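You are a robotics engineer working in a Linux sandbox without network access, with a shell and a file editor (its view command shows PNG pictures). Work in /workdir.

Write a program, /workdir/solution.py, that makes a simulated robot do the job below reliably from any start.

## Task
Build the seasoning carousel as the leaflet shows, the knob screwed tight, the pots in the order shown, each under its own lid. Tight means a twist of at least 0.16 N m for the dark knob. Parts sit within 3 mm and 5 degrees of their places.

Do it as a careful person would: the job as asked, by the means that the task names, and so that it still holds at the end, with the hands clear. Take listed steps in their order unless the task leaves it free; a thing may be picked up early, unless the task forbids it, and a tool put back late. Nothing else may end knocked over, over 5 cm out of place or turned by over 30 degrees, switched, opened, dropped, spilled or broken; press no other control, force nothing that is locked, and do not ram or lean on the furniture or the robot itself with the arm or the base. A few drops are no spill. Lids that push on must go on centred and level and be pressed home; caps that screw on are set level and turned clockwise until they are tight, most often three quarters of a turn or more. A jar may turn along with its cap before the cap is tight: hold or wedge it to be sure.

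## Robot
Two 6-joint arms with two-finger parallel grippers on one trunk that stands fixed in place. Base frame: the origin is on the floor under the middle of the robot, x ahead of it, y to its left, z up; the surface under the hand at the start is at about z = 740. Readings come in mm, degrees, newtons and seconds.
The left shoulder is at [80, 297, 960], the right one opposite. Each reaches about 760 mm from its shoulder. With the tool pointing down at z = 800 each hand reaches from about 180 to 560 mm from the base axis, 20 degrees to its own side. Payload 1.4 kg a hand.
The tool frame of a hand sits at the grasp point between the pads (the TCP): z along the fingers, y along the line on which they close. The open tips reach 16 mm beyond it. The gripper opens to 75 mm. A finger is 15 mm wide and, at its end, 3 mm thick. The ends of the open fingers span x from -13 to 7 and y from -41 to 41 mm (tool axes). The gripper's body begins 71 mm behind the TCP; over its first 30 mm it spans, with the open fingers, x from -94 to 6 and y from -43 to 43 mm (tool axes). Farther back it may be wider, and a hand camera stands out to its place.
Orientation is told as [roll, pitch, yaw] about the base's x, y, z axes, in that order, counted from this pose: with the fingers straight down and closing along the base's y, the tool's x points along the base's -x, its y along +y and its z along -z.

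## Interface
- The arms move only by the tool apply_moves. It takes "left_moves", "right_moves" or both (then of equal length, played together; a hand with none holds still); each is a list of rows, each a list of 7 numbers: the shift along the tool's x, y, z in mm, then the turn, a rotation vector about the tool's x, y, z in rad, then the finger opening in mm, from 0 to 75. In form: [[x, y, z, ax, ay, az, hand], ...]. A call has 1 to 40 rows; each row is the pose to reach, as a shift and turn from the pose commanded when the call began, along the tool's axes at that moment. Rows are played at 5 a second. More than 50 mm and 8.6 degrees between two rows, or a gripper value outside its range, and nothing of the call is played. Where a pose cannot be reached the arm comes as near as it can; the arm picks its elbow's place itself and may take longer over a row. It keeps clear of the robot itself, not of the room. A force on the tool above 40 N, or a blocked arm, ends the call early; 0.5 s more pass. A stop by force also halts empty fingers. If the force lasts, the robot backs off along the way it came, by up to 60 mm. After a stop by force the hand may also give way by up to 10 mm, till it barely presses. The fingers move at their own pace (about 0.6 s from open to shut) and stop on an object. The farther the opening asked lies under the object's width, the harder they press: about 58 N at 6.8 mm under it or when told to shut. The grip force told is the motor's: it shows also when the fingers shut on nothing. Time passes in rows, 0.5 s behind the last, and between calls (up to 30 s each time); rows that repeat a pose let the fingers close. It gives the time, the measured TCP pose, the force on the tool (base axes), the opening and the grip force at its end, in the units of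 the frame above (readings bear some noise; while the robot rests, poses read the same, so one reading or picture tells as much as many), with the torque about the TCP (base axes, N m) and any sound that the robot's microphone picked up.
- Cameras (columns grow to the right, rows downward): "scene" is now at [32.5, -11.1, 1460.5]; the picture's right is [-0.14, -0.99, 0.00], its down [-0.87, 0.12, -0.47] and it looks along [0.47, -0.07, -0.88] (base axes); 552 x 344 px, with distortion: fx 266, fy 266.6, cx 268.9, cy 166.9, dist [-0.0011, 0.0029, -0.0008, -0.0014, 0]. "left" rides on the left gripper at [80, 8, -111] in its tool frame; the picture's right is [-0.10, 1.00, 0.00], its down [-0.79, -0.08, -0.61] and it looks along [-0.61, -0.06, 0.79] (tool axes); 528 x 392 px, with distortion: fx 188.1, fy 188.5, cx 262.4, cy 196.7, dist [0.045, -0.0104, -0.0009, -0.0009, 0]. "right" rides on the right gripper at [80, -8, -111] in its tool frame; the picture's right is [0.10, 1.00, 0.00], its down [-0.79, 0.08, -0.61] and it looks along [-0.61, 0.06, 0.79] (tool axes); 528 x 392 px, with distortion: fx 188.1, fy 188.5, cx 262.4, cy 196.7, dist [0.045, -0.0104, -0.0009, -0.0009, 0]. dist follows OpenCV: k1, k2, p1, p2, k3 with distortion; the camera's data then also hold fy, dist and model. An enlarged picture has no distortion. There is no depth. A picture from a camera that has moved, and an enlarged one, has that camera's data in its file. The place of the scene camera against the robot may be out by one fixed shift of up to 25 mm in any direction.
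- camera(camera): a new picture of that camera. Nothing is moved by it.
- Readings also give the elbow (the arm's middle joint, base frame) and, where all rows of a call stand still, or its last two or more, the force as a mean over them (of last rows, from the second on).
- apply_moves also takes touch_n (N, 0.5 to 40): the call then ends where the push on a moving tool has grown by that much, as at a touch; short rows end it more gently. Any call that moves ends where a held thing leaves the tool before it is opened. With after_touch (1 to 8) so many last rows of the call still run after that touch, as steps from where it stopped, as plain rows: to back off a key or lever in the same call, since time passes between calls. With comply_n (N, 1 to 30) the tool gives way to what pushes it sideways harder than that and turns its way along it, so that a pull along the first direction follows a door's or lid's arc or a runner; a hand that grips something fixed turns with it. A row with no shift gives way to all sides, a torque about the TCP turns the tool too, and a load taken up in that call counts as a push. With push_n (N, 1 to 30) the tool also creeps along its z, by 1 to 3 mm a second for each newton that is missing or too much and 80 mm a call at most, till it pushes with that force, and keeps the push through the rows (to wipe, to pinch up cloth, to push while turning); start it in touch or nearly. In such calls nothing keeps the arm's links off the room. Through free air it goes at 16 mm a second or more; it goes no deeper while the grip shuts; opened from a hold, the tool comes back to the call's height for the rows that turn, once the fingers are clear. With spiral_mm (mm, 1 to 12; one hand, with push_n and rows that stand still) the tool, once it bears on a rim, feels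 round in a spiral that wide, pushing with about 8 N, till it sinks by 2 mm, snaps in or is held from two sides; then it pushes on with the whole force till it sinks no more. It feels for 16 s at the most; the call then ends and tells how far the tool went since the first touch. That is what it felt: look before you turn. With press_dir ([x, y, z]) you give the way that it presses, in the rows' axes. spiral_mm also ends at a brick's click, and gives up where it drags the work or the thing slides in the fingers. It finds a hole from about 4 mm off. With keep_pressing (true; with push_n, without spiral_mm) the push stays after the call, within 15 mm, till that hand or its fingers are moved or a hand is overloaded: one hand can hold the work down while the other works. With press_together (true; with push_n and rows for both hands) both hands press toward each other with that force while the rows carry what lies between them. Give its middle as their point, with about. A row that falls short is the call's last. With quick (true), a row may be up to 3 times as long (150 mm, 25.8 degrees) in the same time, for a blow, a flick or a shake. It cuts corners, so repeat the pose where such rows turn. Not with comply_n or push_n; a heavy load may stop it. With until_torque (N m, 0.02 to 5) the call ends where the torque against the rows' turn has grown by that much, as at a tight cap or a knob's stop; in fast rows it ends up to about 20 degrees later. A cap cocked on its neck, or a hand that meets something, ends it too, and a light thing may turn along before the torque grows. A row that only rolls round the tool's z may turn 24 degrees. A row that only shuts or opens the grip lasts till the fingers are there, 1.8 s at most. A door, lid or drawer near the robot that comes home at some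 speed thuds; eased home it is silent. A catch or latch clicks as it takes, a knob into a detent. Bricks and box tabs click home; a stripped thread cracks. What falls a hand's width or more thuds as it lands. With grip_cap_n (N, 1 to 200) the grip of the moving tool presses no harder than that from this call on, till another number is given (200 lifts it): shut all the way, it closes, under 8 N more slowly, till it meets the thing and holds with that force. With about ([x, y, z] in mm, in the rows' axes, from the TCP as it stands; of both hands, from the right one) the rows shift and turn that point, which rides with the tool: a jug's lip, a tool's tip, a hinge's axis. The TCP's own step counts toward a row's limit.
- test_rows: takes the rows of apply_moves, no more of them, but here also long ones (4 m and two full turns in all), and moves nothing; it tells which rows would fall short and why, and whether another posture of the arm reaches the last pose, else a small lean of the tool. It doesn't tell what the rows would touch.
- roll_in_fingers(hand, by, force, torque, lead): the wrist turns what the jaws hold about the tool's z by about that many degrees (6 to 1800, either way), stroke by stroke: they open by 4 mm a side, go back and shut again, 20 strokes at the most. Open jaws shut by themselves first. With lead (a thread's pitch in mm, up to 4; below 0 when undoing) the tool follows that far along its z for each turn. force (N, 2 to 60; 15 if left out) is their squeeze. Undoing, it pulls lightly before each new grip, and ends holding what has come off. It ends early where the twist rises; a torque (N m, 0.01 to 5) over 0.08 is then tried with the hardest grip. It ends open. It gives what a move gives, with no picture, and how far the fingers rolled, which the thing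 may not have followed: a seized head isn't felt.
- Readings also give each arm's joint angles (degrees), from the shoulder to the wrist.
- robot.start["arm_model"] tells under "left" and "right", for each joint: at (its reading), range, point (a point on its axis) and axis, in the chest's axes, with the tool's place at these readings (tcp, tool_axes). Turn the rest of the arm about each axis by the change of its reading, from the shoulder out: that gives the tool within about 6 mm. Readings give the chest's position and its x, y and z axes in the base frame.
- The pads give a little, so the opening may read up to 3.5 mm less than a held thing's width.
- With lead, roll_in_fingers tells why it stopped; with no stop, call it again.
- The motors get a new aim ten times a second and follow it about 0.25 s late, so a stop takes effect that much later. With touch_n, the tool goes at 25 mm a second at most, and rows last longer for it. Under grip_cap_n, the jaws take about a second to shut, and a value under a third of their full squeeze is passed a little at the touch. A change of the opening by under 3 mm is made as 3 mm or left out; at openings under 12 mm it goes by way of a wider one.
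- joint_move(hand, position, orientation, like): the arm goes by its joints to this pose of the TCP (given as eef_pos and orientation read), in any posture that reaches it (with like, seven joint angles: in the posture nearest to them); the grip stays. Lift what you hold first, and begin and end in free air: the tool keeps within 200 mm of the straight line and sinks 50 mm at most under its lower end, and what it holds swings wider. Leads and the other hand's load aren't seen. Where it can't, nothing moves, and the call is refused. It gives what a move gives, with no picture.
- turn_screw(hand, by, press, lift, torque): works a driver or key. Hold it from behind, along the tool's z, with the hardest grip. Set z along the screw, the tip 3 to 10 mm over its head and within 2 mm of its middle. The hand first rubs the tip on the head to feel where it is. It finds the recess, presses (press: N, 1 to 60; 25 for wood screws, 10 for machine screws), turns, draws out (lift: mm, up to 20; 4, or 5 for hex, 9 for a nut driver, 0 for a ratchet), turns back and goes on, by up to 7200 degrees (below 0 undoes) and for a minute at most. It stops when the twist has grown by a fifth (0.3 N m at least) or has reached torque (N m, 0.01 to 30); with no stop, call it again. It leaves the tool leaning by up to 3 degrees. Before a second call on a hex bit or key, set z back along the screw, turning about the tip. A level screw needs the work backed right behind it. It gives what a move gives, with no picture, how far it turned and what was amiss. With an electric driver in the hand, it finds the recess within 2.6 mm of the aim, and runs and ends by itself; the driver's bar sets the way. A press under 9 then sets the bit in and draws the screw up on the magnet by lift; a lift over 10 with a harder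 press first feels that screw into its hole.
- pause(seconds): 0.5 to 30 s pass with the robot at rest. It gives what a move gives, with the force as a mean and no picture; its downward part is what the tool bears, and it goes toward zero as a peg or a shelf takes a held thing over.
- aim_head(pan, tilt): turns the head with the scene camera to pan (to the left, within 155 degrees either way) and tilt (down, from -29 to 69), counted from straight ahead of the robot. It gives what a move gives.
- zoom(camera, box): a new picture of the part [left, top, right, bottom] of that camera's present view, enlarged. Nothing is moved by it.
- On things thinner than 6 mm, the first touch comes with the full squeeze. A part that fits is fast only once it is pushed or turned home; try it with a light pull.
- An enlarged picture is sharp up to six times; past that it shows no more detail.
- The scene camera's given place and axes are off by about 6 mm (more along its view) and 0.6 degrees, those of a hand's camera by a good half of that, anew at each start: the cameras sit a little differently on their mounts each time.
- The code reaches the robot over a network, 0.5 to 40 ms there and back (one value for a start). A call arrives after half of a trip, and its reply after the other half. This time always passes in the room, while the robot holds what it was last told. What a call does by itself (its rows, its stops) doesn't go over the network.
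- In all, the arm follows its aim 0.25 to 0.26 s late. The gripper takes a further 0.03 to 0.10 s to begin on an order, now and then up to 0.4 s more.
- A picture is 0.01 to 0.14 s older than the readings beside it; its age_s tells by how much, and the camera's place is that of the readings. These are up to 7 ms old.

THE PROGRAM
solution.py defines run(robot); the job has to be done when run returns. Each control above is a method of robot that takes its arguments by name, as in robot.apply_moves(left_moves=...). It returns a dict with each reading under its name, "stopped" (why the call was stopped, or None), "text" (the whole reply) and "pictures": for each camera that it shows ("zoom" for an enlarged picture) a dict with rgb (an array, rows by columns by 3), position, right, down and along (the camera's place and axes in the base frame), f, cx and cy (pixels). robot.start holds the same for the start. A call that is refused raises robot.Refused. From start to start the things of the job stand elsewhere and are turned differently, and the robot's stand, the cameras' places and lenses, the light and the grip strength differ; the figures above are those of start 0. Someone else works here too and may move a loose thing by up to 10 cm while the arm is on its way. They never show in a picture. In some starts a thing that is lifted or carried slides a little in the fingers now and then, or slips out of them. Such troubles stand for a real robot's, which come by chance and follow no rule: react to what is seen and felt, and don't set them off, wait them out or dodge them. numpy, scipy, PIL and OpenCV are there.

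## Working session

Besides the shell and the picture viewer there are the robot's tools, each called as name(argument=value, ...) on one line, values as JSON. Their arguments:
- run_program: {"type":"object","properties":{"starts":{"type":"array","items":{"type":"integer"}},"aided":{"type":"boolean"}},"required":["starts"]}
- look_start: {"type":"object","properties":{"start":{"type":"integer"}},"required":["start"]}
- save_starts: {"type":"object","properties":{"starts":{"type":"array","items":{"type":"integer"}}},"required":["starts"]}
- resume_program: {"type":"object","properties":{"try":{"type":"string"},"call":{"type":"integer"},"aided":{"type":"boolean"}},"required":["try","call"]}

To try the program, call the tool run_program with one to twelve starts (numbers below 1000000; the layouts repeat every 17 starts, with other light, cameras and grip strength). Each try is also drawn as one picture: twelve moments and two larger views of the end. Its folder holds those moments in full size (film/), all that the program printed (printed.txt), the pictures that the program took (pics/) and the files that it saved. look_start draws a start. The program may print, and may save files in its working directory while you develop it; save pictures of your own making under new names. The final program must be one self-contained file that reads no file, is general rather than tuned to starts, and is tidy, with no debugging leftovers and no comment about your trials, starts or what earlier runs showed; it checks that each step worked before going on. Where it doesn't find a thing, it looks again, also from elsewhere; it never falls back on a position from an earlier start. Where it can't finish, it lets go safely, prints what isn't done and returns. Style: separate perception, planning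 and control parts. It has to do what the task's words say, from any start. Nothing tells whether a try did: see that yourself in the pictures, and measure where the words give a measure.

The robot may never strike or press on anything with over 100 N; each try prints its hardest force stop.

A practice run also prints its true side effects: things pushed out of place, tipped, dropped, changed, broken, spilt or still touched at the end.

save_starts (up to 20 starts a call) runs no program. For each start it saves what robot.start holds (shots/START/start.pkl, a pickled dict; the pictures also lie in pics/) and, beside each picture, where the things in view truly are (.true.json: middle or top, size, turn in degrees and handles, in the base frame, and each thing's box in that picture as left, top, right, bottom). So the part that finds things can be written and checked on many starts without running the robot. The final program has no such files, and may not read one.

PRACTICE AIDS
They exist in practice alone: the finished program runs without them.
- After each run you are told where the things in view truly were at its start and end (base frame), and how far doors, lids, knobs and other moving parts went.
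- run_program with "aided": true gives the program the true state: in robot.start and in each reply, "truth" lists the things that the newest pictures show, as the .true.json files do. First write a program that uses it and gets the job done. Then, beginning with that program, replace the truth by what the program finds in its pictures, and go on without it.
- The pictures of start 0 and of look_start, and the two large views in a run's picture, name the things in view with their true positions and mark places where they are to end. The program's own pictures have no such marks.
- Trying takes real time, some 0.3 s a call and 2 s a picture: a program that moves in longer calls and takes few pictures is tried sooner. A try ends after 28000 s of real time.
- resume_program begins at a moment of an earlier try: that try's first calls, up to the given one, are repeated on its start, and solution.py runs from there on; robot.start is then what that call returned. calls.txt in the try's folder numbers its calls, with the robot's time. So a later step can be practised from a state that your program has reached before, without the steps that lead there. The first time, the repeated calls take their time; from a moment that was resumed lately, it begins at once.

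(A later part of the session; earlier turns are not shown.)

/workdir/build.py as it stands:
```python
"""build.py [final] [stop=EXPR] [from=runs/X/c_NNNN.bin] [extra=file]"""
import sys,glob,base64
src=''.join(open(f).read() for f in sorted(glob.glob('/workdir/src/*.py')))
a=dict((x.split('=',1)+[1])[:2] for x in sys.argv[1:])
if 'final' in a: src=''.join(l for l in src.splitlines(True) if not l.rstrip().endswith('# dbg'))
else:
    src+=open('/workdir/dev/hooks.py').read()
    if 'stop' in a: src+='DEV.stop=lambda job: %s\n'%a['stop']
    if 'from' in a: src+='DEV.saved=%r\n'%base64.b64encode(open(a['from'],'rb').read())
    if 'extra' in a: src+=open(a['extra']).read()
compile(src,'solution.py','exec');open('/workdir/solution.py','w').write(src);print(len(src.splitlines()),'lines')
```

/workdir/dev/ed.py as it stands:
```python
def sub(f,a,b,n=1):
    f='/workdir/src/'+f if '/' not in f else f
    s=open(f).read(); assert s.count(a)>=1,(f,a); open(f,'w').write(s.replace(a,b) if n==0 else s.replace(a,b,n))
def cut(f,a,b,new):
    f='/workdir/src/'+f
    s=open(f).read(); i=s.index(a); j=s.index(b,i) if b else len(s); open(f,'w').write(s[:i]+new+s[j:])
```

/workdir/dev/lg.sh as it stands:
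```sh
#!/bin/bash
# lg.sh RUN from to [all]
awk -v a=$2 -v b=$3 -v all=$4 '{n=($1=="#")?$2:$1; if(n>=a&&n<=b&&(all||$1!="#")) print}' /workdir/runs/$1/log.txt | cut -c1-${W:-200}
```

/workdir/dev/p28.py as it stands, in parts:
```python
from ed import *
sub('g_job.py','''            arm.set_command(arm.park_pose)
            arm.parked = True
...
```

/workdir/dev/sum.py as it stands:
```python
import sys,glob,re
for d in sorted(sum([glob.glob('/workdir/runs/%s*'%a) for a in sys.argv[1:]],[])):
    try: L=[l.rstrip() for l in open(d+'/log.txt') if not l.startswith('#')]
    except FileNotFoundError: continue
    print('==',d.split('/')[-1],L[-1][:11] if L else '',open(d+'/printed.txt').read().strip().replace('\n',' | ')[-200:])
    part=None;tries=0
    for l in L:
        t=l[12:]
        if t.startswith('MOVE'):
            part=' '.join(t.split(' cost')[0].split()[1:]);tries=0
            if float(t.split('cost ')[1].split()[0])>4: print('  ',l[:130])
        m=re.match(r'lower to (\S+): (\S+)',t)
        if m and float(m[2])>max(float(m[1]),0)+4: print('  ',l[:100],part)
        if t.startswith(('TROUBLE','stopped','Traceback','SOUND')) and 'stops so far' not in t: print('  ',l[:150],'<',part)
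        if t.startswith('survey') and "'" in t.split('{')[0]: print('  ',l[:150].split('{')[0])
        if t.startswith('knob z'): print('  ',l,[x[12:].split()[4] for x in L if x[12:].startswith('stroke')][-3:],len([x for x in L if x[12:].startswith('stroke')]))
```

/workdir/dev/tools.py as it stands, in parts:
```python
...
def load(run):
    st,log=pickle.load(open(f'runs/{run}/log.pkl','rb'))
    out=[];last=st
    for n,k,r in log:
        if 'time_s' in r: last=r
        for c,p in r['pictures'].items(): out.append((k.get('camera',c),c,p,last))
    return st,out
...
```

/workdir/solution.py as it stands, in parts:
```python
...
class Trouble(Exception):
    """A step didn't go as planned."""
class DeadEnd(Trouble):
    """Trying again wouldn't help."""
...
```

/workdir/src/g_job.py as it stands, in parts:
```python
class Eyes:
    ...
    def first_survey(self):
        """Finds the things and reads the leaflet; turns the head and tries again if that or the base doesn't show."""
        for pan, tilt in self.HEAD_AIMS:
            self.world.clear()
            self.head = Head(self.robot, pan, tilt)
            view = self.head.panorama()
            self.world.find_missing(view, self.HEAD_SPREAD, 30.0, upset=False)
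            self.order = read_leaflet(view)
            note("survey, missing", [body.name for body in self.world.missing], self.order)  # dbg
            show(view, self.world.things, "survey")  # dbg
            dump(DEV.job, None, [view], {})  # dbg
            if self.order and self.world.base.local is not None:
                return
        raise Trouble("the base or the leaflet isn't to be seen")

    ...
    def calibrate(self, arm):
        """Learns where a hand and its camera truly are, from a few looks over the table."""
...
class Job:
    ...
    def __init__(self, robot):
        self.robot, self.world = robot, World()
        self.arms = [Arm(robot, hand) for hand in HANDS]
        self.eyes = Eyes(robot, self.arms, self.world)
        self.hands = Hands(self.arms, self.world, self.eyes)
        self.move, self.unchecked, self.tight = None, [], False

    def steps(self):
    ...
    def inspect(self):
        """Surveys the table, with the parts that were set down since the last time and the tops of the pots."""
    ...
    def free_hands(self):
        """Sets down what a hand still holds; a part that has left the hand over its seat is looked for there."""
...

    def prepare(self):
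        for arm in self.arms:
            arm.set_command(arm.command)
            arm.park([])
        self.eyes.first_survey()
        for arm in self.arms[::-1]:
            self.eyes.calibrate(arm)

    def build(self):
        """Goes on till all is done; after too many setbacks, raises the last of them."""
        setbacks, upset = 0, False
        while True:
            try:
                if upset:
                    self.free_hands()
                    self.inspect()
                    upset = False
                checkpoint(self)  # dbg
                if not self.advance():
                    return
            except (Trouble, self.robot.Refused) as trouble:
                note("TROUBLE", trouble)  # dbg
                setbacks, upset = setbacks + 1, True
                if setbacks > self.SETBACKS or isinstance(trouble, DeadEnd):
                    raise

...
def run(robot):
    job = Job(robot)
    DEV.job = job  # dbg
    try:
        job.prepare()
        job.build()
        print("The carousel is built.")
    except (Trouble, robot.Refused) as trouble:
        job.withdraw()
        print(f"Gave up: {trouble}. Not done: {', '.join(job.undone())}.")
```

run_program(starts=[166,13,30,47,64,81,98,15,32,16,33,4])

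```text
start 166: the program ran to its end; ended at 86 s after 38 calls; force stops 0; side effects: none; picture: runs/051_start166/film.png
truly, at the start (base frame, mm): brass bush middle [580.0, 450.0, 766.0], turned 106.0 degrees; ball cage middle [668.0, 251.0, 752.0], turned -86.0 degrees; steel ball middle [629.0, 573.0, 750.0], turned 31.0 degrees; steel ball middle [532.0, 337.0, 750.0], turned 36.0 degrees; steel ball middle [339.0, 192.0, 750.0], turned 109.0 degrees; steel ball middle [611.0, 526.0, 750.0], turned -29.0 degrees; steel ball middle [300.0, 597.0, 750.0], turned -14.0 degrees; steel ball middle [420.0, 353.0, 750.0], turned -39.0 degrees; steel ball middle [495.0, 293.0, 750.0], turned -158.0 degrees; steel ball middle [359.0, 456.0, 750.0], turned 37.0 degrees; gold platter middle [668.0, -5.0, 756.0], turned 89.0 degrees; red pot middle [511.0, -293.0, 761.0], turned 140.0 degrees; red lid middle [364.0, 83.0, 754.0], turned -40.0 degrees; green pot middle [480.0, -171.0, 761.0], turned -105.0 degrees; green lid middle [564.0, -192.0, 754.0], turned -156.0 degrees; blue pot middle [399.0, -97.0, 761.0], turned 76.0 degrees
truly, at the end (base frame, mm): brass bush middle [580.0, 450.0, 766.0], turned 106.0 degrees; ball cage middle [668.0, 251.0, 752.0], turned -86.0 degrees; steel ball middle [629.0, 573.0, 750.0], turned 31.0 degrees; steel ball middle [532.0, 337.0, 750.0], turned 36.0 degrees; steel ball middle [339.0, 192.0, 750.0], turned 109.0 degrees; steel ball middle [611.0, 526.0, 750.0], turned -29.0 degrees; steel ball middle [300.0, 597.0, 750.0], turned -14.0 degrees; steel ball middle [420.0, 353.0, 750.0], turned -39.0 degrees; steel ball middle [495.0, 293.0, 750.0], turned -158.0 degrees; steel ball middle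 [359.0, 456.0, 750.0], turned 37.0 degrees; gold platter middle [668.0, -5.0, 756.0], turned 89.0 degrees; red pot middle [511.0, -293.0, 761.0], turned 140.0 degrees; red lid middle [364.0, 83.0, 754.0], turned -40.0 degrees; green pot middle [480.0, -171.0, 761.0], turned -105.0 degrees; green lid middle [564.0, -192.0, 754.0], turned -156.0 degrees; blue pot middle [399.0, -97.0, 761.0], turned 76.0 degrees
calls 38 pics 19 cpu 46

start 13: the program ran to its end; ended at 83 s after 38 calls; force stops 0; side effects: none; picture: runs/051_start13/film.png
truly, at the start (base frame, mm): brass bush middle [580.0, 450.0, 766.0], turned 106.0 degrees; ball cage middle [668.0, 251.0, 752.0], turned -86.0 degrees; steel ball middle [532.0, 337.0, 750.0], turned 36.0 degrees; steel ball middle [339.0, 192.0, 750.0], turned 109.0 degrees; steel ball middle [300.0, 597.0, 750.0], turned -14.0 degrees; steel ball middle [420.0, 353.0, 750.0], turned -39.0 degrees; steel ball middle [495.0, 293.0, 750.0], turned -158.0 degrees; steel ball middle [359.0, 456.0, 750.0], turned 37.0 degrees; gold platter middle [668.0, -5.0, 756.0], turned 89.0 degrees; red pot middle [511.0, -293.0, 761.0], turned 140.0 degrees; red lid middle [364.0, 83.0, 754.0], turned -40.0 degrees; green pot middle [480.0, -171.0, 761.0], turned -105.0 degrees; green lid middle [564.0, -192.0, 754.0], turned -156.0 degrees; blue pot middle [399.0, -97.0, 761.0], turned 76.0 degrees; blue lid middle [350.0, -2.0, 754.0], turned 160.0 degrees; yellow pot middle [652.0, -183.0, 761.0], turned -9.0 degrees
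truly, at the end (base frame, mm): brass bush middle [580.0, 450.0, 766.0], turned 106.0 degrees; ball cage middle [668.0, 251.0, 752.0], turned -86.0 degrees; steel ball middle [629.0, 573.0, 750.0], turned 31.0 degrees; steel ball middle [532.0, 337.0, 750.0], turned 36.0 degrees; steel ball middle [339.0, 192.0, 750.0], turned 109.0 degrees; steel ball middle [611.0, 526.0, 750.0], turned -29.0 degrees; steel ball middle [300.0, 597.0, 750.0], turned -14.0 degrees; steel ball middle [420.0, 353.0, 750.0], turned -39.0 degrees; steel ball middle [495.0, 293.0, 750.0], turned -158.0 degrees; steel ball middle [359.0, 456.0, 750.0], turned 37.0 degrees; gold platter middle [668.0, -5.0, 756.0], turned 89.0 degrees; red pot middle [511.0, -293.0, 761.0], turned 140.0 degrees; red lid middle [364.0, 83.0, 754.0], turned -40.0 degrees; green pot middle [480.0, -171.0, 761.0], turned -105.0 degrees; green lid middle [564.0, -192.0, 754.0], turned -156.0 degrees; blue pot middle [399.0, -97.0, 761.0], turned 76.0 degrees
calls 38 pics 19 cpu 43

start 30: the program ran to its end; ended at 86 s after 38 calls; force stops 0; side effects: none; picture: runs/051_start30/film.png
truly, at the start (base frame, mm): brass bush middle [580.0, 450.0, 766.0], turned 106.0 degrees; ball cage middle [668.0, 251.0, 752.0], turned -86.0 degrees; steel ball middle [629.0, 573.0, 750.0], turned 31.0 degrees; steel ball middle [532.0, 337.0, 750.0], turned 36.0 degrees; steel ball middle [339.0, 192.0, 750.0], turned 109.0 degrees; steel ball middle [611.0, 526.0, 750.0], turned -29.0 degrees; steel ball middle [300.0, 597.0, 750.0], turned -14.0 degrees; steel ball middle [420.0, 353.0, 750.0], turned -39.0 degrees; steel ball middle [495.0, 293.0, 750.0], turned -158.0 degrees; steel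 ball middle [359.0, 456.0, 750.0], turned 37.0 degrees; gold platter middle [668.0, -5.0, 756.0], turned 89.0 degrees; red pot middle [511.0, -293.0, 761.0], turned 140.0 degrees; red lid middle [364.0, 83.0, 754.0], turned -40.0 degrees; green pot middle [480.0, -171.0, 761.0], turned -105.0 degrees; green lid middle [564.0, -192.0, 754.0], turned -156.0 degrees; blue pot middle [399.0, -97.0, 761.0], turned 76.0 degrees
truly, at the end (base frame, mm): brass bush middle [580.0, 450.0, 766.0], turned 106.0 degrees; ball cage middle [668.0, 251.0, 752.0], turned -86.0 degrees; steel ball middle [629.0, 573.0, 750.0], turned 31.0 degrees; steel ball middle [532.0, 337.0, 750.0], turned 36.0 degrees; steel ball middle [339.0, 192.0, 750.0], turned 109.0 degrees; steel ball middle [611.0, 526.0, 750.0], turned -29.0 degrees; steel ball middle [300.0, 597.0, 750.0], turned -14.0 degrees; steel ball middle [420.0, 353.0, 750.0], turned -39.0 degrees; steel ball middle [495.0, 293.0, 750.0], turned -158.0 degrees; steel ball middle [359.0, 456.0, 750.0], turned 37.0 degrees; gold platter middle [668.0, -5.0, 756.0], turned 89.0 degrees; red pot middle [511.0, -293.0, 761.0], turned 140.0 degrees; red lid middle [364.0, 83.0, 754.0], turned -40.0 degrees; green pot middle [480.0, -171.0, 761.0], turned -105.0 degrees; green lid middle [564.0, -192.0, 754.0], turned -156.0 degrees; blue pot middle [399.0, -97.0, 761.0], turned 76.0 degrees
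calls 38 pics 19 cpu 42

start 47: the program ran to its end; ended at 83 s after 38 calls; force stops 0; side effects: none; picture: runs/051_start47/film.png
truly, at the start (base frame, mm): brass bush middle [580.0, 450.0, 766.0], turned 106.0 degrees; ball cage middle [668.0, 251.0, 752.0], turned -86.0 degrees; steel ball middle [532.0, 337.0, 750.0], turned 36.0 degrees; steel ball middle [339.0, 192.0, 750.0], turned 109.0 degrees; steel ball middle [611.0, 526.0, 750.0], turned -29.0 degrees; steel ball middle [300.0, 597.0, 750.0], turned -14.0 degrees; steel ball middle [420.0, 353.0, 750.0], turned -39.0 degrees; steel ball middle [495.0, 293.0, 750.0], turned -158.0 degrees; steel ball middle [359.0, 456.0, 750.0], turned 37.0 degrees; gold platter middle [668.0, -5.0, 756.0], turned 89.0 degrees; red pot middle [511.0, -293.0, 761.0], turned 140.0 degrees; red lid middle [364.0, 83.0, 754.0], turned -40.0 degrees; green pot middle [480.0, -171.0, 761.0], turned -105.0 degrees; green lid middle [564.0, -192.0, 754.0], turned -156.0 degrees; blue pot middle [399.0, -97.0, 761.0], turned 76.0 degrees; blue lid middle [350.0, -2.0, 754.0], turned 160.0 degrees
truly, at the end (base frame, mm): brass bush middle [580.0, 450.0, 766.0], turned 106.0 degrees; ball cage middle [668.0, 251.0, 752.0], turned -86.0 degrees; steel ball middle [629.0, 573.0, 750.0], turned 31.0 degrees; steel ball middle [532.0, 337.0, 750.0], turned 36.0 degrees; steel ball middle [339.0, 192.0, 750.0], turned 109.0 degrees; steel ball middle [611.0, 526.0, 750.0], turned -29.0 degrees; steel ball middle [300.0, 597.0, 750.0], turned -14.0 degrees; steel ball middle [420.0, 353.0, 750.0], turned -39.0 degrees; steel ball middle [495.0, 293.0, 750.0], turned -158.0 degrees; steel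 ball middle [359.0, 456.0, 750.0], turned 37.0 degrees; gold platter middle [668.0, -5.0, 756.0], turned 89.0 degrees; red pot middle [511.0, -293.0, 761.0], turned 140.0 degrees; red lid middle [364.0, 83.0, 754.0], turned -40.0 degrees; green pot middle [480.0, -171.0, 761.0], turned -105.0 degrees; green lid middle [564.0, -192.0, 754.0], turned -156.0 degrees; blue pot middle [399.0, -97.0, 761.0], turned 76.0 degrees
calls 38 pics 19 cpu 43

start 64: the program ran to its end; ended at 84 s after 38 calls; force stops 0; side effects: none; picture: runs/051_start64/film.png
truly, at the start (base frame, mm): ball cage middle [668.0, 251.0, 752.0], turned -86.0 degrees; steel ball middle [532.0, 337.0, 750.0], turned 36.0 degrees; steel ball middle [339.0, 192.0, 750.0], turned 109.0 degrees; steel ball middle [300.0, 597.0, 750.0], turned -14.0 degrees; steel ball middle [420.0, 353.0, 750.0], turned -39.0 degrees; steel ball middle [495.0, 293.0, 750.0], turned -158.0 degrees; steel ball middle [359.0, 456.0, 750.0], turned 37.0 degrees; gold platter middle [668.0, -5.0, 756.0], turned 89.0 degrees; red pot middle [511.0, -293.0, 761.0], turned 140.0 degrees; red lid middle [364.0, 83.0, 754.0], turned -40.0 degrees; green pot middle [480.0, -171.0, 761.0], turned -105.0 degrees; green lid middle [564.0, -192.0, 754.0], turned -156.0 degrees; blue pot middle [399.0, -97.0, 761.0], turned 76.0 degrees; blue lid middle [350.0, -2.0, 754.0], turned 160.0 degrees; yellow pot middle [652.0, -183.0, 761.0], turned -9.0 degrees; yellow lid middle [473.0, 28.0, 754.0], turned 55.0 degrees
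truly, at the end (base frame, mm): brass bush middle [580.0, 450.0, 766.0], turned 106.0 degrees; ball cage middle [668.0, 251.0, 752.0], turned -86.0 degrees; steel ball middle [629.0, 573.0, 750.0], turned 31.0 degrees; steel ball middle [532.0, 337.0, 750.0], turned 36.0 degrees; steel ball middle [339.0, 192.0, 750.0], turned 109.0 degrees; steel ball middle [611.0, 526.0, 750.0], turned -29.0 degrees; steel ball middle [300.0, 597.0, 750.0], turned -14.0 degrees; steel ball middle [420.0, 353.0, 750.0], turned -39.0 degrees; steel ball middle [495.0, 293.0, 750.0], turned -158.0 degrees; steel ball middle [359.0, 456.0, 750.0], turned 37.0 degrees; gold platter middle [668.0, -5.0, 756.0], turned 89.0 degrees; red pot middle [511.0, -293.0, 761.0], turned 140.0 degrees; red lid middle [364.0, 83.0, 754.0], turned -40.0 degrees; green pot middle [480.0, -171.0, 761.0], turned -105.0 degrees; green lid middle [564.0, -192.0, 754.0], turned -156.0 degrees; blue pot middle [399.0, -97.0, 761.0], turned 76.0 degrees
calls 38 pics 19 cpu 49

start 81: the program ran to its end; ended at 84 s after 38 calls; force stops 0; side effects: none; picture: runs/051_start81/film.png
truly, at the start (base frame, mm): brass bush middle [580.0, 450.0, 766.0], turned 106.0 degrees; ball cage middle [668.0, 251.0, 752.0], turned -86.0 degrees; steel ball middle [629.0, 573.0, 750.0], turned 31.0 degrees; steel ball middle [532.0, 337.0, 750.0], turned 36.0 degrees; steel ball middle [339.0, 192.0, 750.0], turned 109.0 degrees; steel ball middle [611.0, 526.0, 750.0], turned -29.0 degrees; steel ball middle [300.0, 597.0, 750.0], turned -14.0 degrees; steel ball middle [420.0, 353.0, 750.0], turned -39.0 degrees; steel ball middle [495.0, 293.0, 750.0], turned -158.0 degrees; steel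 ball middle [359.0, 456.0, 750.0], turned 37.0 degrees; gold platter middle [668.0, -5.0, 756.0], turned 89.0 degrees; red pot middle [511.0, -293.0, 761.0], turned 140.0 degrees; red lid middle [364.0, 83.0, 754.0], turned -40.0 degrees; green pot middle [480.0, -171.0, 761.0], turned -105.0 degrees; green lid middle [564.0, -192.0, 754.0], turned -156.0 degrees; blue pot middle [399.0, -97.0, 761.0], turned 76.0 degrees
truly, at the end (base frame, mm): brass bush middle [580.0, 450.0, 766.0], turned 106.0 degrees; ball cage middle [668.0, 251.0, 752.0], turned -86.0 degrees; steel ball middle [629.0, 573.0, 750.0], turned 31.0 degrees; steel ball middle [532.0, 337.0, 750.0], turned 36.0 degrees; steel ball middle [339.0, 192.0, 750.0], turned 109.0 degrees; steel ball middle [611.0, 526.0, 750.0], turned -29.0 degrees; steel ball middle [300.0, 597.0, 750.0], turned -14.0 degrees; steel ball middle [420.0, 353.0, 750.0], turned -39.0 degrees; steel ball middle [495.0, 293.0, 750.0], turned -158.0 degrees; steel ball middle [359.0, 456.0, 750.0], turned 37.0 degrees; gold platter middle [668.0, -5.0, 756.0], turned 89.0 degrees; red pot middle [511.0, -293.0, 761.0], turned 140.0 degrees; red lid middle [364.0, 83.0, 754.0], turned -40.0 degrees; green pot middle [480.0, -171.0, 761.0], turned -105.0 degrees; green lid middle [564.0, -192.0, 754.0], turned -156.0 degrees; blue pot middle [399.0, -97.0, 761.0], turned 76.0 degrees
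calls 38 pics 19 cpu 44

start 98: the program ran to its end; ended at 86 s after 38 calls; force stops 0; side effects: none; picture: runs/051_start98/film.png
truly, at the start (base frame, mm): brass bush middle [580.0, 450.0, 766.0], turned 106.0 degrees; ball cage middle [668.0, 251.0, 752.0], turned -86.0 degrees; steel ball middle [629.0, 573.0, 750.0], turned 31.0 degrees; steel ball middle [532.0, 337.0, 750.0], turned 36.0 degrees; steel ball middle [339.0, 192.0, 750.0], turned 109.0 degrees; steel ball middle [611.0, 526.0, 750.0], turned -29.0 degrees; steel ball middle [300.0, 597.0, 750.0], turned -14.0 degrees; steel ball middle [420.0, 353.0, 750.0], turned -39.0 degrees; steel ball middle [495.0, 293.0, 750.0], turned -158.0 degrees; steel ball middle [359.0, 456.0, 750.0], turned 37.0 degrees; gold platter middle [668.0, -5.0, 756.0], turned 89.0 degrees; red pot middle [511.0, -293.0, 761.0], turned 140.0 degrees; red lid middle [364.0, 83.0, 754.0], turned -40.0 degrees; green pot middle [480.0, -171.0, 761.0], turned -105.0 degrees; green lid middle [564.0, -192.0, 754.0], turned -156.0 degrees; blue pot middle [399.0, -97.0, 761.0], turned 76.0 degrees
truly, at the end (base frame, mm): brass bush middle [580.0, 450.0, 766.0], turned 106.0 degrees; ball cage middle [668.0, 251.0, 752.0], turned -86.0 degrees; steel ball middle [629.0, 573.0, 750.0], turned 31.0 degrees; steel ball middle [532.0, 337.0, 750.0], turned 36.0 degrees; steel ball middle [339.0, 192.0, 750.0], turned 109.0 degrees; steel ball middle [611.0, 526.0, 750.0], turned -29.0 degrees; steel ball middle [300.0, 597.0, 750.0], turned -14.0 degrees; steel ball middle [420.0, 353.0, 750.0], turned -39.0 degrees; steel ball middle [495.0, 293.0, 750.0], turned -158.0 degrees; steel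 ball middle [359.0, 456.0, 750.0], turned 37.0 degrees; gold platter middle [668.0, -5.0, 756.0], turned 89.0 degrees; red pot middle [511.0, -293.0, 761.0], turned 140.0 degrees; red lid middle [364.0, 83.0, 754.0], turned -40.0 degrees; green pot middle [480.0, -171.0, 761.0], turned -105.0 degrees; green lid middle [564.0, -192.0, 754.0], turned -156.0 degrees; blue pot middle [399.0, -97.0, 761.0], turned 76.0 degrees
calls 38 pics 19 cpu 43

start 15: the program ran to its end; ended at 85 s after 38 calls; force stops 0; side effects: none; picture: runs/051_start15/film.png
truly, at the start (base frame, mm): brass bush middle [459.0, -52.0, 766.0], turned 163.0 degrees; ball cage middle [700.0, 311.0, 752.0], turned 15.0 degrees; steel ball middle [330.0, 358.0, 750.0], turned -156.0 degrees; steel ball middle [499.0, 553.0, 750.0], turned 1.0 degrees; steel ball middle [325.0, 17.0, 750.0], turned -84.0 degrees; steel ball middle [378.0, 203.0, 750.0], turned 0.0 degrees; steel ball middle [271.0, 302.0, 750.0], turned 30.0 degrees; steel ball middle [620.0, 460.0, 750.0], turned -29.0 degrees; steel ball middle [364.0, 153.0, 750.0], turned 75.0 degrees; steel ball middle [390.0, -24.0, 750.0], turned 43.0 degrees; gold platter middle [685.0, -50.0, 756.0], turned -90.0 degrees; red pot middle [324.0, -374.0, 761.0], turned 4.0 degrees; red lid middle [640.0, 114.0, 754.0], turned 96.0 degrees; green pot middle [521.0, -54.0, 761.0], turned 101.0 degrees; green lid middle [486.0, -239.0, 754.0], turned -173.0 degrees; blue pot middle [323.0, -156.0, 761.0], turned -4.0 degrees
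truly, at the end (base frame, mm): brass bush middle [459.0, -52.0, 766.0], turned 163.0 degrees; ball cage middle [700.0, 311.0, 752.0], turned 15.0 degrees; steel ball middle [330.0, 358.0, 750.0], turned -156.0 degrees; steel ball middle [499.0, 553.0, 750.0], turned 1.0 degrees; steel ball middle [325.0, 17.0, 750.0], turned -84.0 degrees; steel ball middle [378.0, 203.0, 750.0], turned 0.0 degrees; steel ball middle [271.0, 302.0, 750.0], turned 30.0 degrees; steel ball middle [620.0, 460.0, 750.0], turned -29.0 degrees; steel ball middle [364.0, 153.0, 750.0], turned 75.0 degrees; steel ball middle [390.0, -24.0, 750.0], turned 43.0 degrees; gold platter middle [685.0, -50.0, 756.0], turned -90.0 degrees; red pot middle [324.0, -374.0, 761.0], turned 4.0 degrees; red lid middle [640.0, 114.0, 754.0], turned 96.0 degrees; green pot middle [521.0, -54.0, 761.0], turned 101.0 degrees; green lid middle [486.0, -239.0, 754.0], turned -173.0 degrees; blue pot middle [323.0, -156.0, 761.0], turned -4.0 degrees
calls 38 pics 19 cpu 42

start 32: the program ran to its end; ended at 87 s after 38 calls; force stops 0; side effects: none; picture: runs/051_start32/film.png
truly, at the start (base frame, mm): brass bush middle [459.0, -52.0, 766.0], turned 163.0 degrees; ball cage middle [700.0, 311.0, 752.0], turned 15.0 degrees; steel ball middle [330.0, 358.0, 750.0], turned -156.0 degrees; steel ball middle [499.0, 553.0, 750.0], turned 1.0 degrees; steel ball middle [325.0, 17.0, 750.0], turned -84.0 degrees; steel ball middle [378.0, 203.0, 750.0], turned 0.0 degrees; steel ball middle [271.0, 302.0, 750.0], turned 30.0 degrees; steel ball middle [620.0, 460.0, 750.0], turned -29.0 degrees; steel ball middle [364.0, 153.0, 750.0], turned 75.0 degrees; steel ball middle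 [390.0, -24.0, 750.0], turned 43.0 degrees; gold platter middle [685.0, -50.0, 756.0], turned -90.0 degrees; red pot middle [324.0, -374.0, 761.0], turned 4.0 degrees; red lid middle [640.0, 114.0, 754.0], turned 96.0 degrees; green pot middle [521.0, -54.0, 761.0], turned 101.0 degrees; green lid middle [486.0, -239.0, 754.0], turned -173.0 degrees; blue pot middle [323.0, -156.0, 761.0], turned -4.0 degrees
truly, at the end (base frame, mm): brass bush middle [459.0, -52.0, 766.0], turned 163.0 degrees; ball cage middle [700.0, 311.0, 752.0], turned 15.0 degrees; steel ball middle [330.0, 358.0, 750.0], turned -156.0 degrees; steel ball middle [499.0, 553.0, 750.0], turned 1.0 degrees; steel ball middle [325.0, 17.0, 750.0], turned -84.0 degrees; steel ball middle [378.0, 203.0, 750.0], turned 0.0 degrees; steel ball middle [271.0, 302.0, 750.0], turned 30.0 degrees; steel ball middle [620.0, 460.0, 750.0], turned -29.0 degrees; steel ball middle [364.0, 153.0, 750.0], turned 75.0 degrees; steel ball middle [390.0, -24.0, 750.0], turned 43.0 degrees; gold platter middle [685.0, -50.0, 756.0], turned -90.0 degrees; red pot middle [324.0, -374.0, 761.0], turned 4.0 degrees; red lid middle [640.0, 114.0, 754.0], turned 96.0 degrees; green pot middle [521.0, -54.0, 761.0], turned 101.0 degrees; green lid middle [486.0, -239.0, 754.0], turned -173.0 degrees; blue pot middle [323.0, -156.0, 761.0], turned -4.0 degrees
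calls 38 pics 19 cpu 42

start 16: the program ran to its end; ended at 83 s after 38 calls; force stops 0; side effects: none; picture: runs/051_start16/film.png
truly, at the start (base frame, mm): brass bush middle [276.0, 605.0, 766.0], turned -66.0 degrees; ball cage middle [705.0, 424.0, 752.0], turned 96.0 degrees; steel ball middle [332.0, 281.0, 750.0], turned 57.0 degrees; steel ball middle [558.0, 407.0, 750.0], turned -16.0 degrees; steel ball middle [358.0, 339.0, 750.0], turned 70.0 degrees; steel ball middle [486.0, 347.0, 750.0], turned 14.0 degrees; steel ball middle [337.0, 131.0, 750.0], turned 154.0 degrees; steel ball middle [778.0, 243.0, 750.0], turned -45.0 degrees; steel ball middle [386.0, 158.0, 750.0], turned 179.0 degrees; gold platter middle [691.0, 67.0, 756.0], turned -91.0 degrees; red pot middle [322.0, -153.0, 761.0], turned -121.0 degrees; red lid middle [635.0, -97.0, 754.0], turned 32.0 degrees; green pot middle [389.0, 22.0, 761.0], turned -4.0 degrees; green lid middle [672.0, 231.0, 754.0], turned -165.0 degrees; blue pot middle [519.0, -188.0, 761.0], turned 94.0 degrees; blue lid middle [481.0, 44.0, 754.0], turned 1.0 degrees
truly, at the end (base frame, mm): brass bush middle [276.0, 605.0, 766.0], turned -66.0 degrees; ball cage middle [705.0, 424.0, 752.0], turned 96.0 degrees; steel ball middle [332.0, 281.0, 750.0], turned 57.0 degrees; steel ball middle [558.0, 407.0, 750.0], turned -16.0 degrees; steel ball middle [651.0, 609.0, 750.0], turned -161.0 degrees; steel ball middle [358.0, 339.0, 750.0], turned 70.0 degrees; steel ball middle [486.0, 347.0, 750.0], turned 14.0 degrees; steel ball middle [337.0, 131.0, 750.0], turned 154.0 degrees; steel ball middle [778.0, 243.0, 750.0], turned -45.0 degrees; steel ball middle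 [386.0, 158.0, 750.0], turned 179.0 degrees; gold platter middle [691.0, 67.0, 756.0], turned -91.0 degrees; red pot middle [322.0, -153.0, 761.0], turned -121.0 degrees; red lid middle [635.0, -97.0, 754.0], turned 32.0 degrees; green pot middle [389.0, 22.0, 761.0], turned -4.0 degrees; green lid middle [672.0, 231.0, 754.0], turned -165.0 degrees; blue pot middle [519.0, -188.0, 761.0], turned 94.0 degrees
calls 38 pics 19 cpu 44

start 33: the program ran to its end; ended at 87 s after 40 calls; force stops 0; side effects: none; picture: runs/051_start33/film.png
truly, at the start (base frame, mm): brass bush middle [276.0, 605.0, 766.0], turned -66.0 degrees; ball cage middle [705.0, 424.0, 752.0], turned 96.0 degrees; steel ball middle [332.0, 281.0, 750.0], turned 57.0 degrees; steel ball middle [558.0, 407.0, 750.0], turned -16.0 degrees; steel ball middle [358.0, 339.0, 750.0], turned 70.0 degrees; steel ball middle [486.0, 347.0, 750.0], turned 14.0 degrees; steel ball middle [337.0, 131.0, 750.0], turned 154.0 degrees; steel ball middle [778.0, 243.0, 750.0], turned -45.0 degrees; steel ball middle [386.0, 158.0, 750.0], turned 179.0 degrees; gold platter middle [691.0, 67.0, 756.0], turned -91.0 degrees; red pot middle [322.0, -153.0, 761.0], turned -121.0 degrees; red lid middle [635.0, -97.0, 754.0], turned 32.0 degrees; green pot middle [389.0, 22.0, 761.0], turned -4.0 degrees; green lid middle [672.0, 231.0, 754.0], turned -165.0 degrees; blue pot middle [519.0, -188.0, 761.0], turned 94.0 degrees; blue lid middle [481.0, 44.0, 754.0], turned 1.0 degrees
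truly, at the end (base frame, mm): brass bush middle [276.0, 605.0, 766.0], turned -66.0 degrees; ball cage middle [705.0, 424.0, 752.0], turned 96.0 degrees; steel ball middle [332.0, 281.0, 750.0], turned 57.0 degrees; steel ball middle [558.0, 407.0, 750.0], turned -16.0 degrees; steel ball middle [651.0, 609.0, 750.0], turned -161.0 degrees; steel ball middle [358.0, 339.0, 750.0], turned 70.0 degrees; steel ball middle [486.0, 347.0, 750.0], turned 14.0 degrees; steel ball middle [337.0, 131.0, 750.0], turned 154.0 degrees; steel ball middle [778.0, 243.0, 750.0], turned -45.0 degrees; steel ball middle [386.0, 158.0, 750.0], turned 179.0 degrees; gold platter middle [691.0, 67.0, 756.0], turned -91.0 degrees; red pot middle [322.0, -153.0, 761.0], turned -121.0 degrees; red lid middle [635.0, -97.0, 754.0], turned 32.0 degrees; green pot middle [389.0, 22.0, 761.0], turned -4.0 degrees; green lid middle [672.0, 231.0, 754.0], turned -165.0 degrees; blue pot middle [519.0, -188.0, 761.0], turned 94.0 degrees
calls 40 pics 20 cpu 43

start 4: the program ran to its end; ended at 85 s after 38 calls; force stops 0; side effects: none; picture: runs/051_start4/film.png
truly, at the start (base frame, mm): brass bush middle [447.0, 481.0, 766.0], turned -116.0 degrees; ball cage middle [641.0, 279.0, 752.0], turned -122.0 degrees; steel ball middle [261.0, 205.0, 750.0], turned 121.0 degrees; steel ball middle [574.0, 414.0, 750.0], turned -59.0 degrees; steel ball middle [393.0, 276.0, 750.0], turned 5.0 degrees; steel ball middle [333.0, 395.0, 750.0], turned -112.0 degrees; steel ball middle [393.0, 203.0, 750.0], turned 105.0 degrees; steel ball middle [543.0, 503.0, 750.0], turned -125.0 degrees; steel ball middle [345.0, 115.0, 750.0], turned -136.0 degrees; steel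 ball middle [500.0, 208.0, 750.0], turned -110.0 degrees; gold platter middle [690.0, -98.0, 756.0], turned -90.0 degrees; red pot middle [510.0, -319.0, 761.0], turned -143.0 degrees; red lid middle [235.0, -178.0, 754.0], turned 23.0 degrees; green pot middle [650.0, -252.0, 761.0], turned -162.0 degrees; green lid middle [459.0, -118.0, 754.0], turned 39.0 degrees; blue pot middle [374.0, -435.0, 761.0], turned -107.0 degrees
truly, at the end (base frame, mm): brass bush middle [447.0, 481.0, 766.0], turned -116.0 degrees; ball cage middle [641.0, 279.0, 752.0], turned -122.0 degrees; steel ball middle [261.0, 205.0, 750.0], turned 121.0 degrees; steel ball middle [574.0, 414.0, 750.0], turned -59.0 degrees; steel ball middle [393.0, 276.0, 750.0], turned 5.0 degrees; steel ball middle [333.0, 395.0, 750.0], turned -112.0 degrees; steel ball middle [393.0, 203.0, 750.0], turned 105.0 degrees; steel ball middle [543.0, 503.0, 750.0], turned -125.0 degrees; steel ball middle [345.0, 115.0, 750.0], turned -136.0 degrees; steel ball middle [500.0, 208.0, 750.0], turned -110.0 degrees; gold platter middle [690.0, -98.0, 756.0], turned -90.0 degrees; red pot middle [510.0, -319.0, 761.0], turned -143.0 degrees; red lid middle [235.0, -178.0, 754.0], turned 23.0 degrees; green pot middle [650.0, -252.0, 761.0], turned -162.0 degrees; green lid middle [459.0, -118.0, 754.0], turned 39.0 degrees; blue pot middle [374.0, -435.0, 761.0], turned -107.0 degrees
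calls 38 pics 19 cpu 41
```

```bash
cd /workdir && python - <<'EOF'
import pickle,glob
for f in sorted(glob.glob('shots/*/start.pkl'),key=lambda f:int(f.split('/')[1])):
    s=pickle.load(open(f,'rb'));print(f.split('/')[1],s['left_eef_pos'],s['right_eef_pos'],s['left_orientation'],s['right_orientation'])
EOF
for s in 166 13 33; do W=170 dev/lg.sh 051_start$s 0 5 1; done; W=200 dev/lg.sh 051_start33 15 40; python dev/sum.py 051 | grep -v ==
```

```text
0 [301.7, 253.4, 1008.5] [270.5, -32.1, 958.9] [-0.7, -0.3, -0.1] [1.2, -0.1, 0.1]
1 [341.0, 202.4, 957.5] [322.6, -89.4, 958.1] [0.1, -0.7, -0.1] [0.4, -0.6, 0.3]
2 [266.4, 452.5, 955.3] [255.0, -471.4, 982.3] [-0.2, 1.1, 0.1] [-0.7, 0.6, -0.4]
3 [275.4, 440.5, 956.5] [335.9, -208.3, 958.2] [0.4, 0.4, 0.1] [0.8, -0.7, -0.1]
4 [316.3, 278.1, 957.1] [270.2, -49.2, 1005.1] [-0.2, -0.6, -0.2] [0.0, -0.6, -0.1]
5 [281.5, 430.0, 954.2] [237.1, -492.6, 1017.8] [0.8, 1.0, 0.0] [-0.8, 0.2, -0.2]
6 [307.8, 375.8, 954.8] [277.7, -327.3, 1028.3] [0.7, 0.8, 0.3] [0.7, -0.4, 0.7]
7 [264.0, 48.5, 958.3] [340.4, -260.0, 957.9] [0.6, 1.3, -0.5] [0.8, -0.8, 0.2]
8 [264.1, 454.5, 956.1] [304.4, -138.8, 958.3] [-0.1, 1.1, 0.2] [1.2, -0.5, 0.0]
9 [334.5, 209.9, 978.2] [322.8, -85.7, 957.9] [-0.4, -0.3, -0.3] [-0.5, -0.2, 0.3]
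10 [302.7, 386.3, 955.9] [308.9, -245.0, 996.9] [1.0, 1.0, 0.4] [0.7, -0.3, 0.0]
11 [308.5, 124.9, 1009.6] [354.7, -174.1, 958.3] [-1.2, -0.2, -0.3] [0.9, -0.5, 0.0]
12 [279.6, 441.8, 956.1] [330.0, -217.1, 957.7] [0.8, 0.7, 0.2] [0.8, -0.5, 0.1]
13 [292.0, 373.7, 957.2] [313.1, -356.9, 983.8] [0.3, -0.4, -0.8] [-0.5, 1.0, -0.2]
14 [285.7, 422.3, 954.5] [322.7, -227.2, 957.5] [0.7, 1.2, 0.0] [0.7, -0.4, 0.0]
15 [373.5, 235.7, 958.4] [309.4, -113.1, 958.1] [-0.9, -0.7, -0.1] [-0.2, 1.1, 0.2]
16 [330.6, 428.1, 958.0] [311.6, -361.2, 953.7] [1.2, -0.9, 0.3] [-0.8, 1.1, -0.2]
#     2    3.9 follow left 13 miss [-0.21  0.16 -0.55  0.41 -0.21 -0.11] sides [-1.  1. -1.  1.  1. -1.] lead [-0.44  0.59 -1.1   0.88  0.27 -0.48] F [0.0, -3.7, -4.2]
#     4    9.4 follow right 21 miss [ 0.32 -0.21 -0.14  0.35 -0.89  0.42] sides [-1. -1.  1.  1.  1. -1.] lead [ 0.1  -1.01  0.33  0.82 -0.41  0.06] F [2.5, -3.3, 0.8]
#     2    3.9 follow left 13 miss [-0.18  0.27 -0.26  0.28  0.19 -0.08] sides [-1. -1. -1.  1. -1.  1.] lead [-0.4  -0.52 -0.81  0.75 -0.3   0.27] F [0.4, -0.2, -2.9]
#     4    7.9 follow right 13 miss [ 0.06  0.48 -0.42  0.13  0.11  0.15] sides [-1. -1.  1.  1. -1.  1.] lead [-0.16 -0.31  0.05  0.6  -0.37  0.51] F [1.5, -2.6, 2.5]
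#     2    4.0 follow left 13 miss [ 0.09  0.32  0.46  0.43 -0.01  0.06] sides [-1. -1. -1.  1. -1.  1.] lead [-0.12 -0.47 -0.09  0.9  -0.49  0.43] F [1.1, 2.9, 0.9]
#     4    7.9 follow right 13 miss [0.17 0.05 0.13 0.29 0.11 0.16] sides [-1. -1. -1.  1. -1.  1.] lead [-0.05 -0.74 -0.42  0.77 -0.37  0.53] F [1.3, 0.3, -1.2]
  16    9.2 survey, missing [] {'red': np.float64(-0.755374543101856), 'green': np.float64(0.7992680202096096), 'blue': np.float64(-3.8969671966916453), 'yellow': np.float64(-2.34232463338018)}
  20   45.2 look 0.80 606 |  1.16 [ -6.56 -12.78  -0.59   0.15   0.6    0.82]
  23   51.8 look 0.73 428 |  1.68 [-5.86  4.34  0.77 -0.91 -0.31  0.06]
  26   57.1 look 0.82 709 |  0.96 [ 0.68 -1.33  0.2  -0.04  0.01 -0.06]
  31   68.0 look 0.87 761 |  2.08 [-13.25   5.79   2.26  -0.15   3.22   0.74]
  34   74.6 look 0.82 668 |  4.13 [ -1.04 -10.65   6.18   1.2    0.32  -0.29]
  36   76.6 look 0.82 668 |  4.19 [ -0.92 -10.76   6.15   1.15   0.32  -0.28]
  39   81.4 look 0.84 623 |  1.35 [ 1.5   0.54  0.51 -0.04  0.28  0.41]
     16    9.2 survey, missing ['ball 8'] 
```

```bash
cd /workdir/dev && cat > p29.py <<'EOF'
from ed import *
sub('g_job.py','''        raise Trouble("the base or the leaflet isn't to be seen")''','''        raise DeadEnd("the base or the leaflet isn't to be seen")''')
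sub('g_job.py','''        self.move, self.unchecked, self.tight = None, [], False
''','''        self.move, self.unchecked, self.prepared, self.tight = None, [], False, False
''')
sub('g_job.py','''    def prepare(self):
        for arm in self.arms:
''','''    def prepare(self):
        """Takes the arms out of the head's view, finds the things and learns where the hands are."""
        for arm in self.arms:
''')
sub('g_job.py','''            self.eyes.calibrate(arm)

''','''            self.eyes.calibrate(arm)
        self.prepared = True

''')
sub('g_job.py','''                if upset:
                    self.free_hands()
                    self.inspect()
                    upset = False
''','''                if not self.prepared:
                    self.prepare()
                elif upset:
                    self.free_hands()
                    self.inspect()
                upset = False
''')
sub('g_job.py','''        job.prepare()
        job.build()''','''        job.build()''')
EOF
python p29.py; cd ..; python build.py final && cp solution.py /tmp/sol_final_0230.py; awk 'length>120' solution.py; python build.py
```

```text
2430 lines
2541 lines
```

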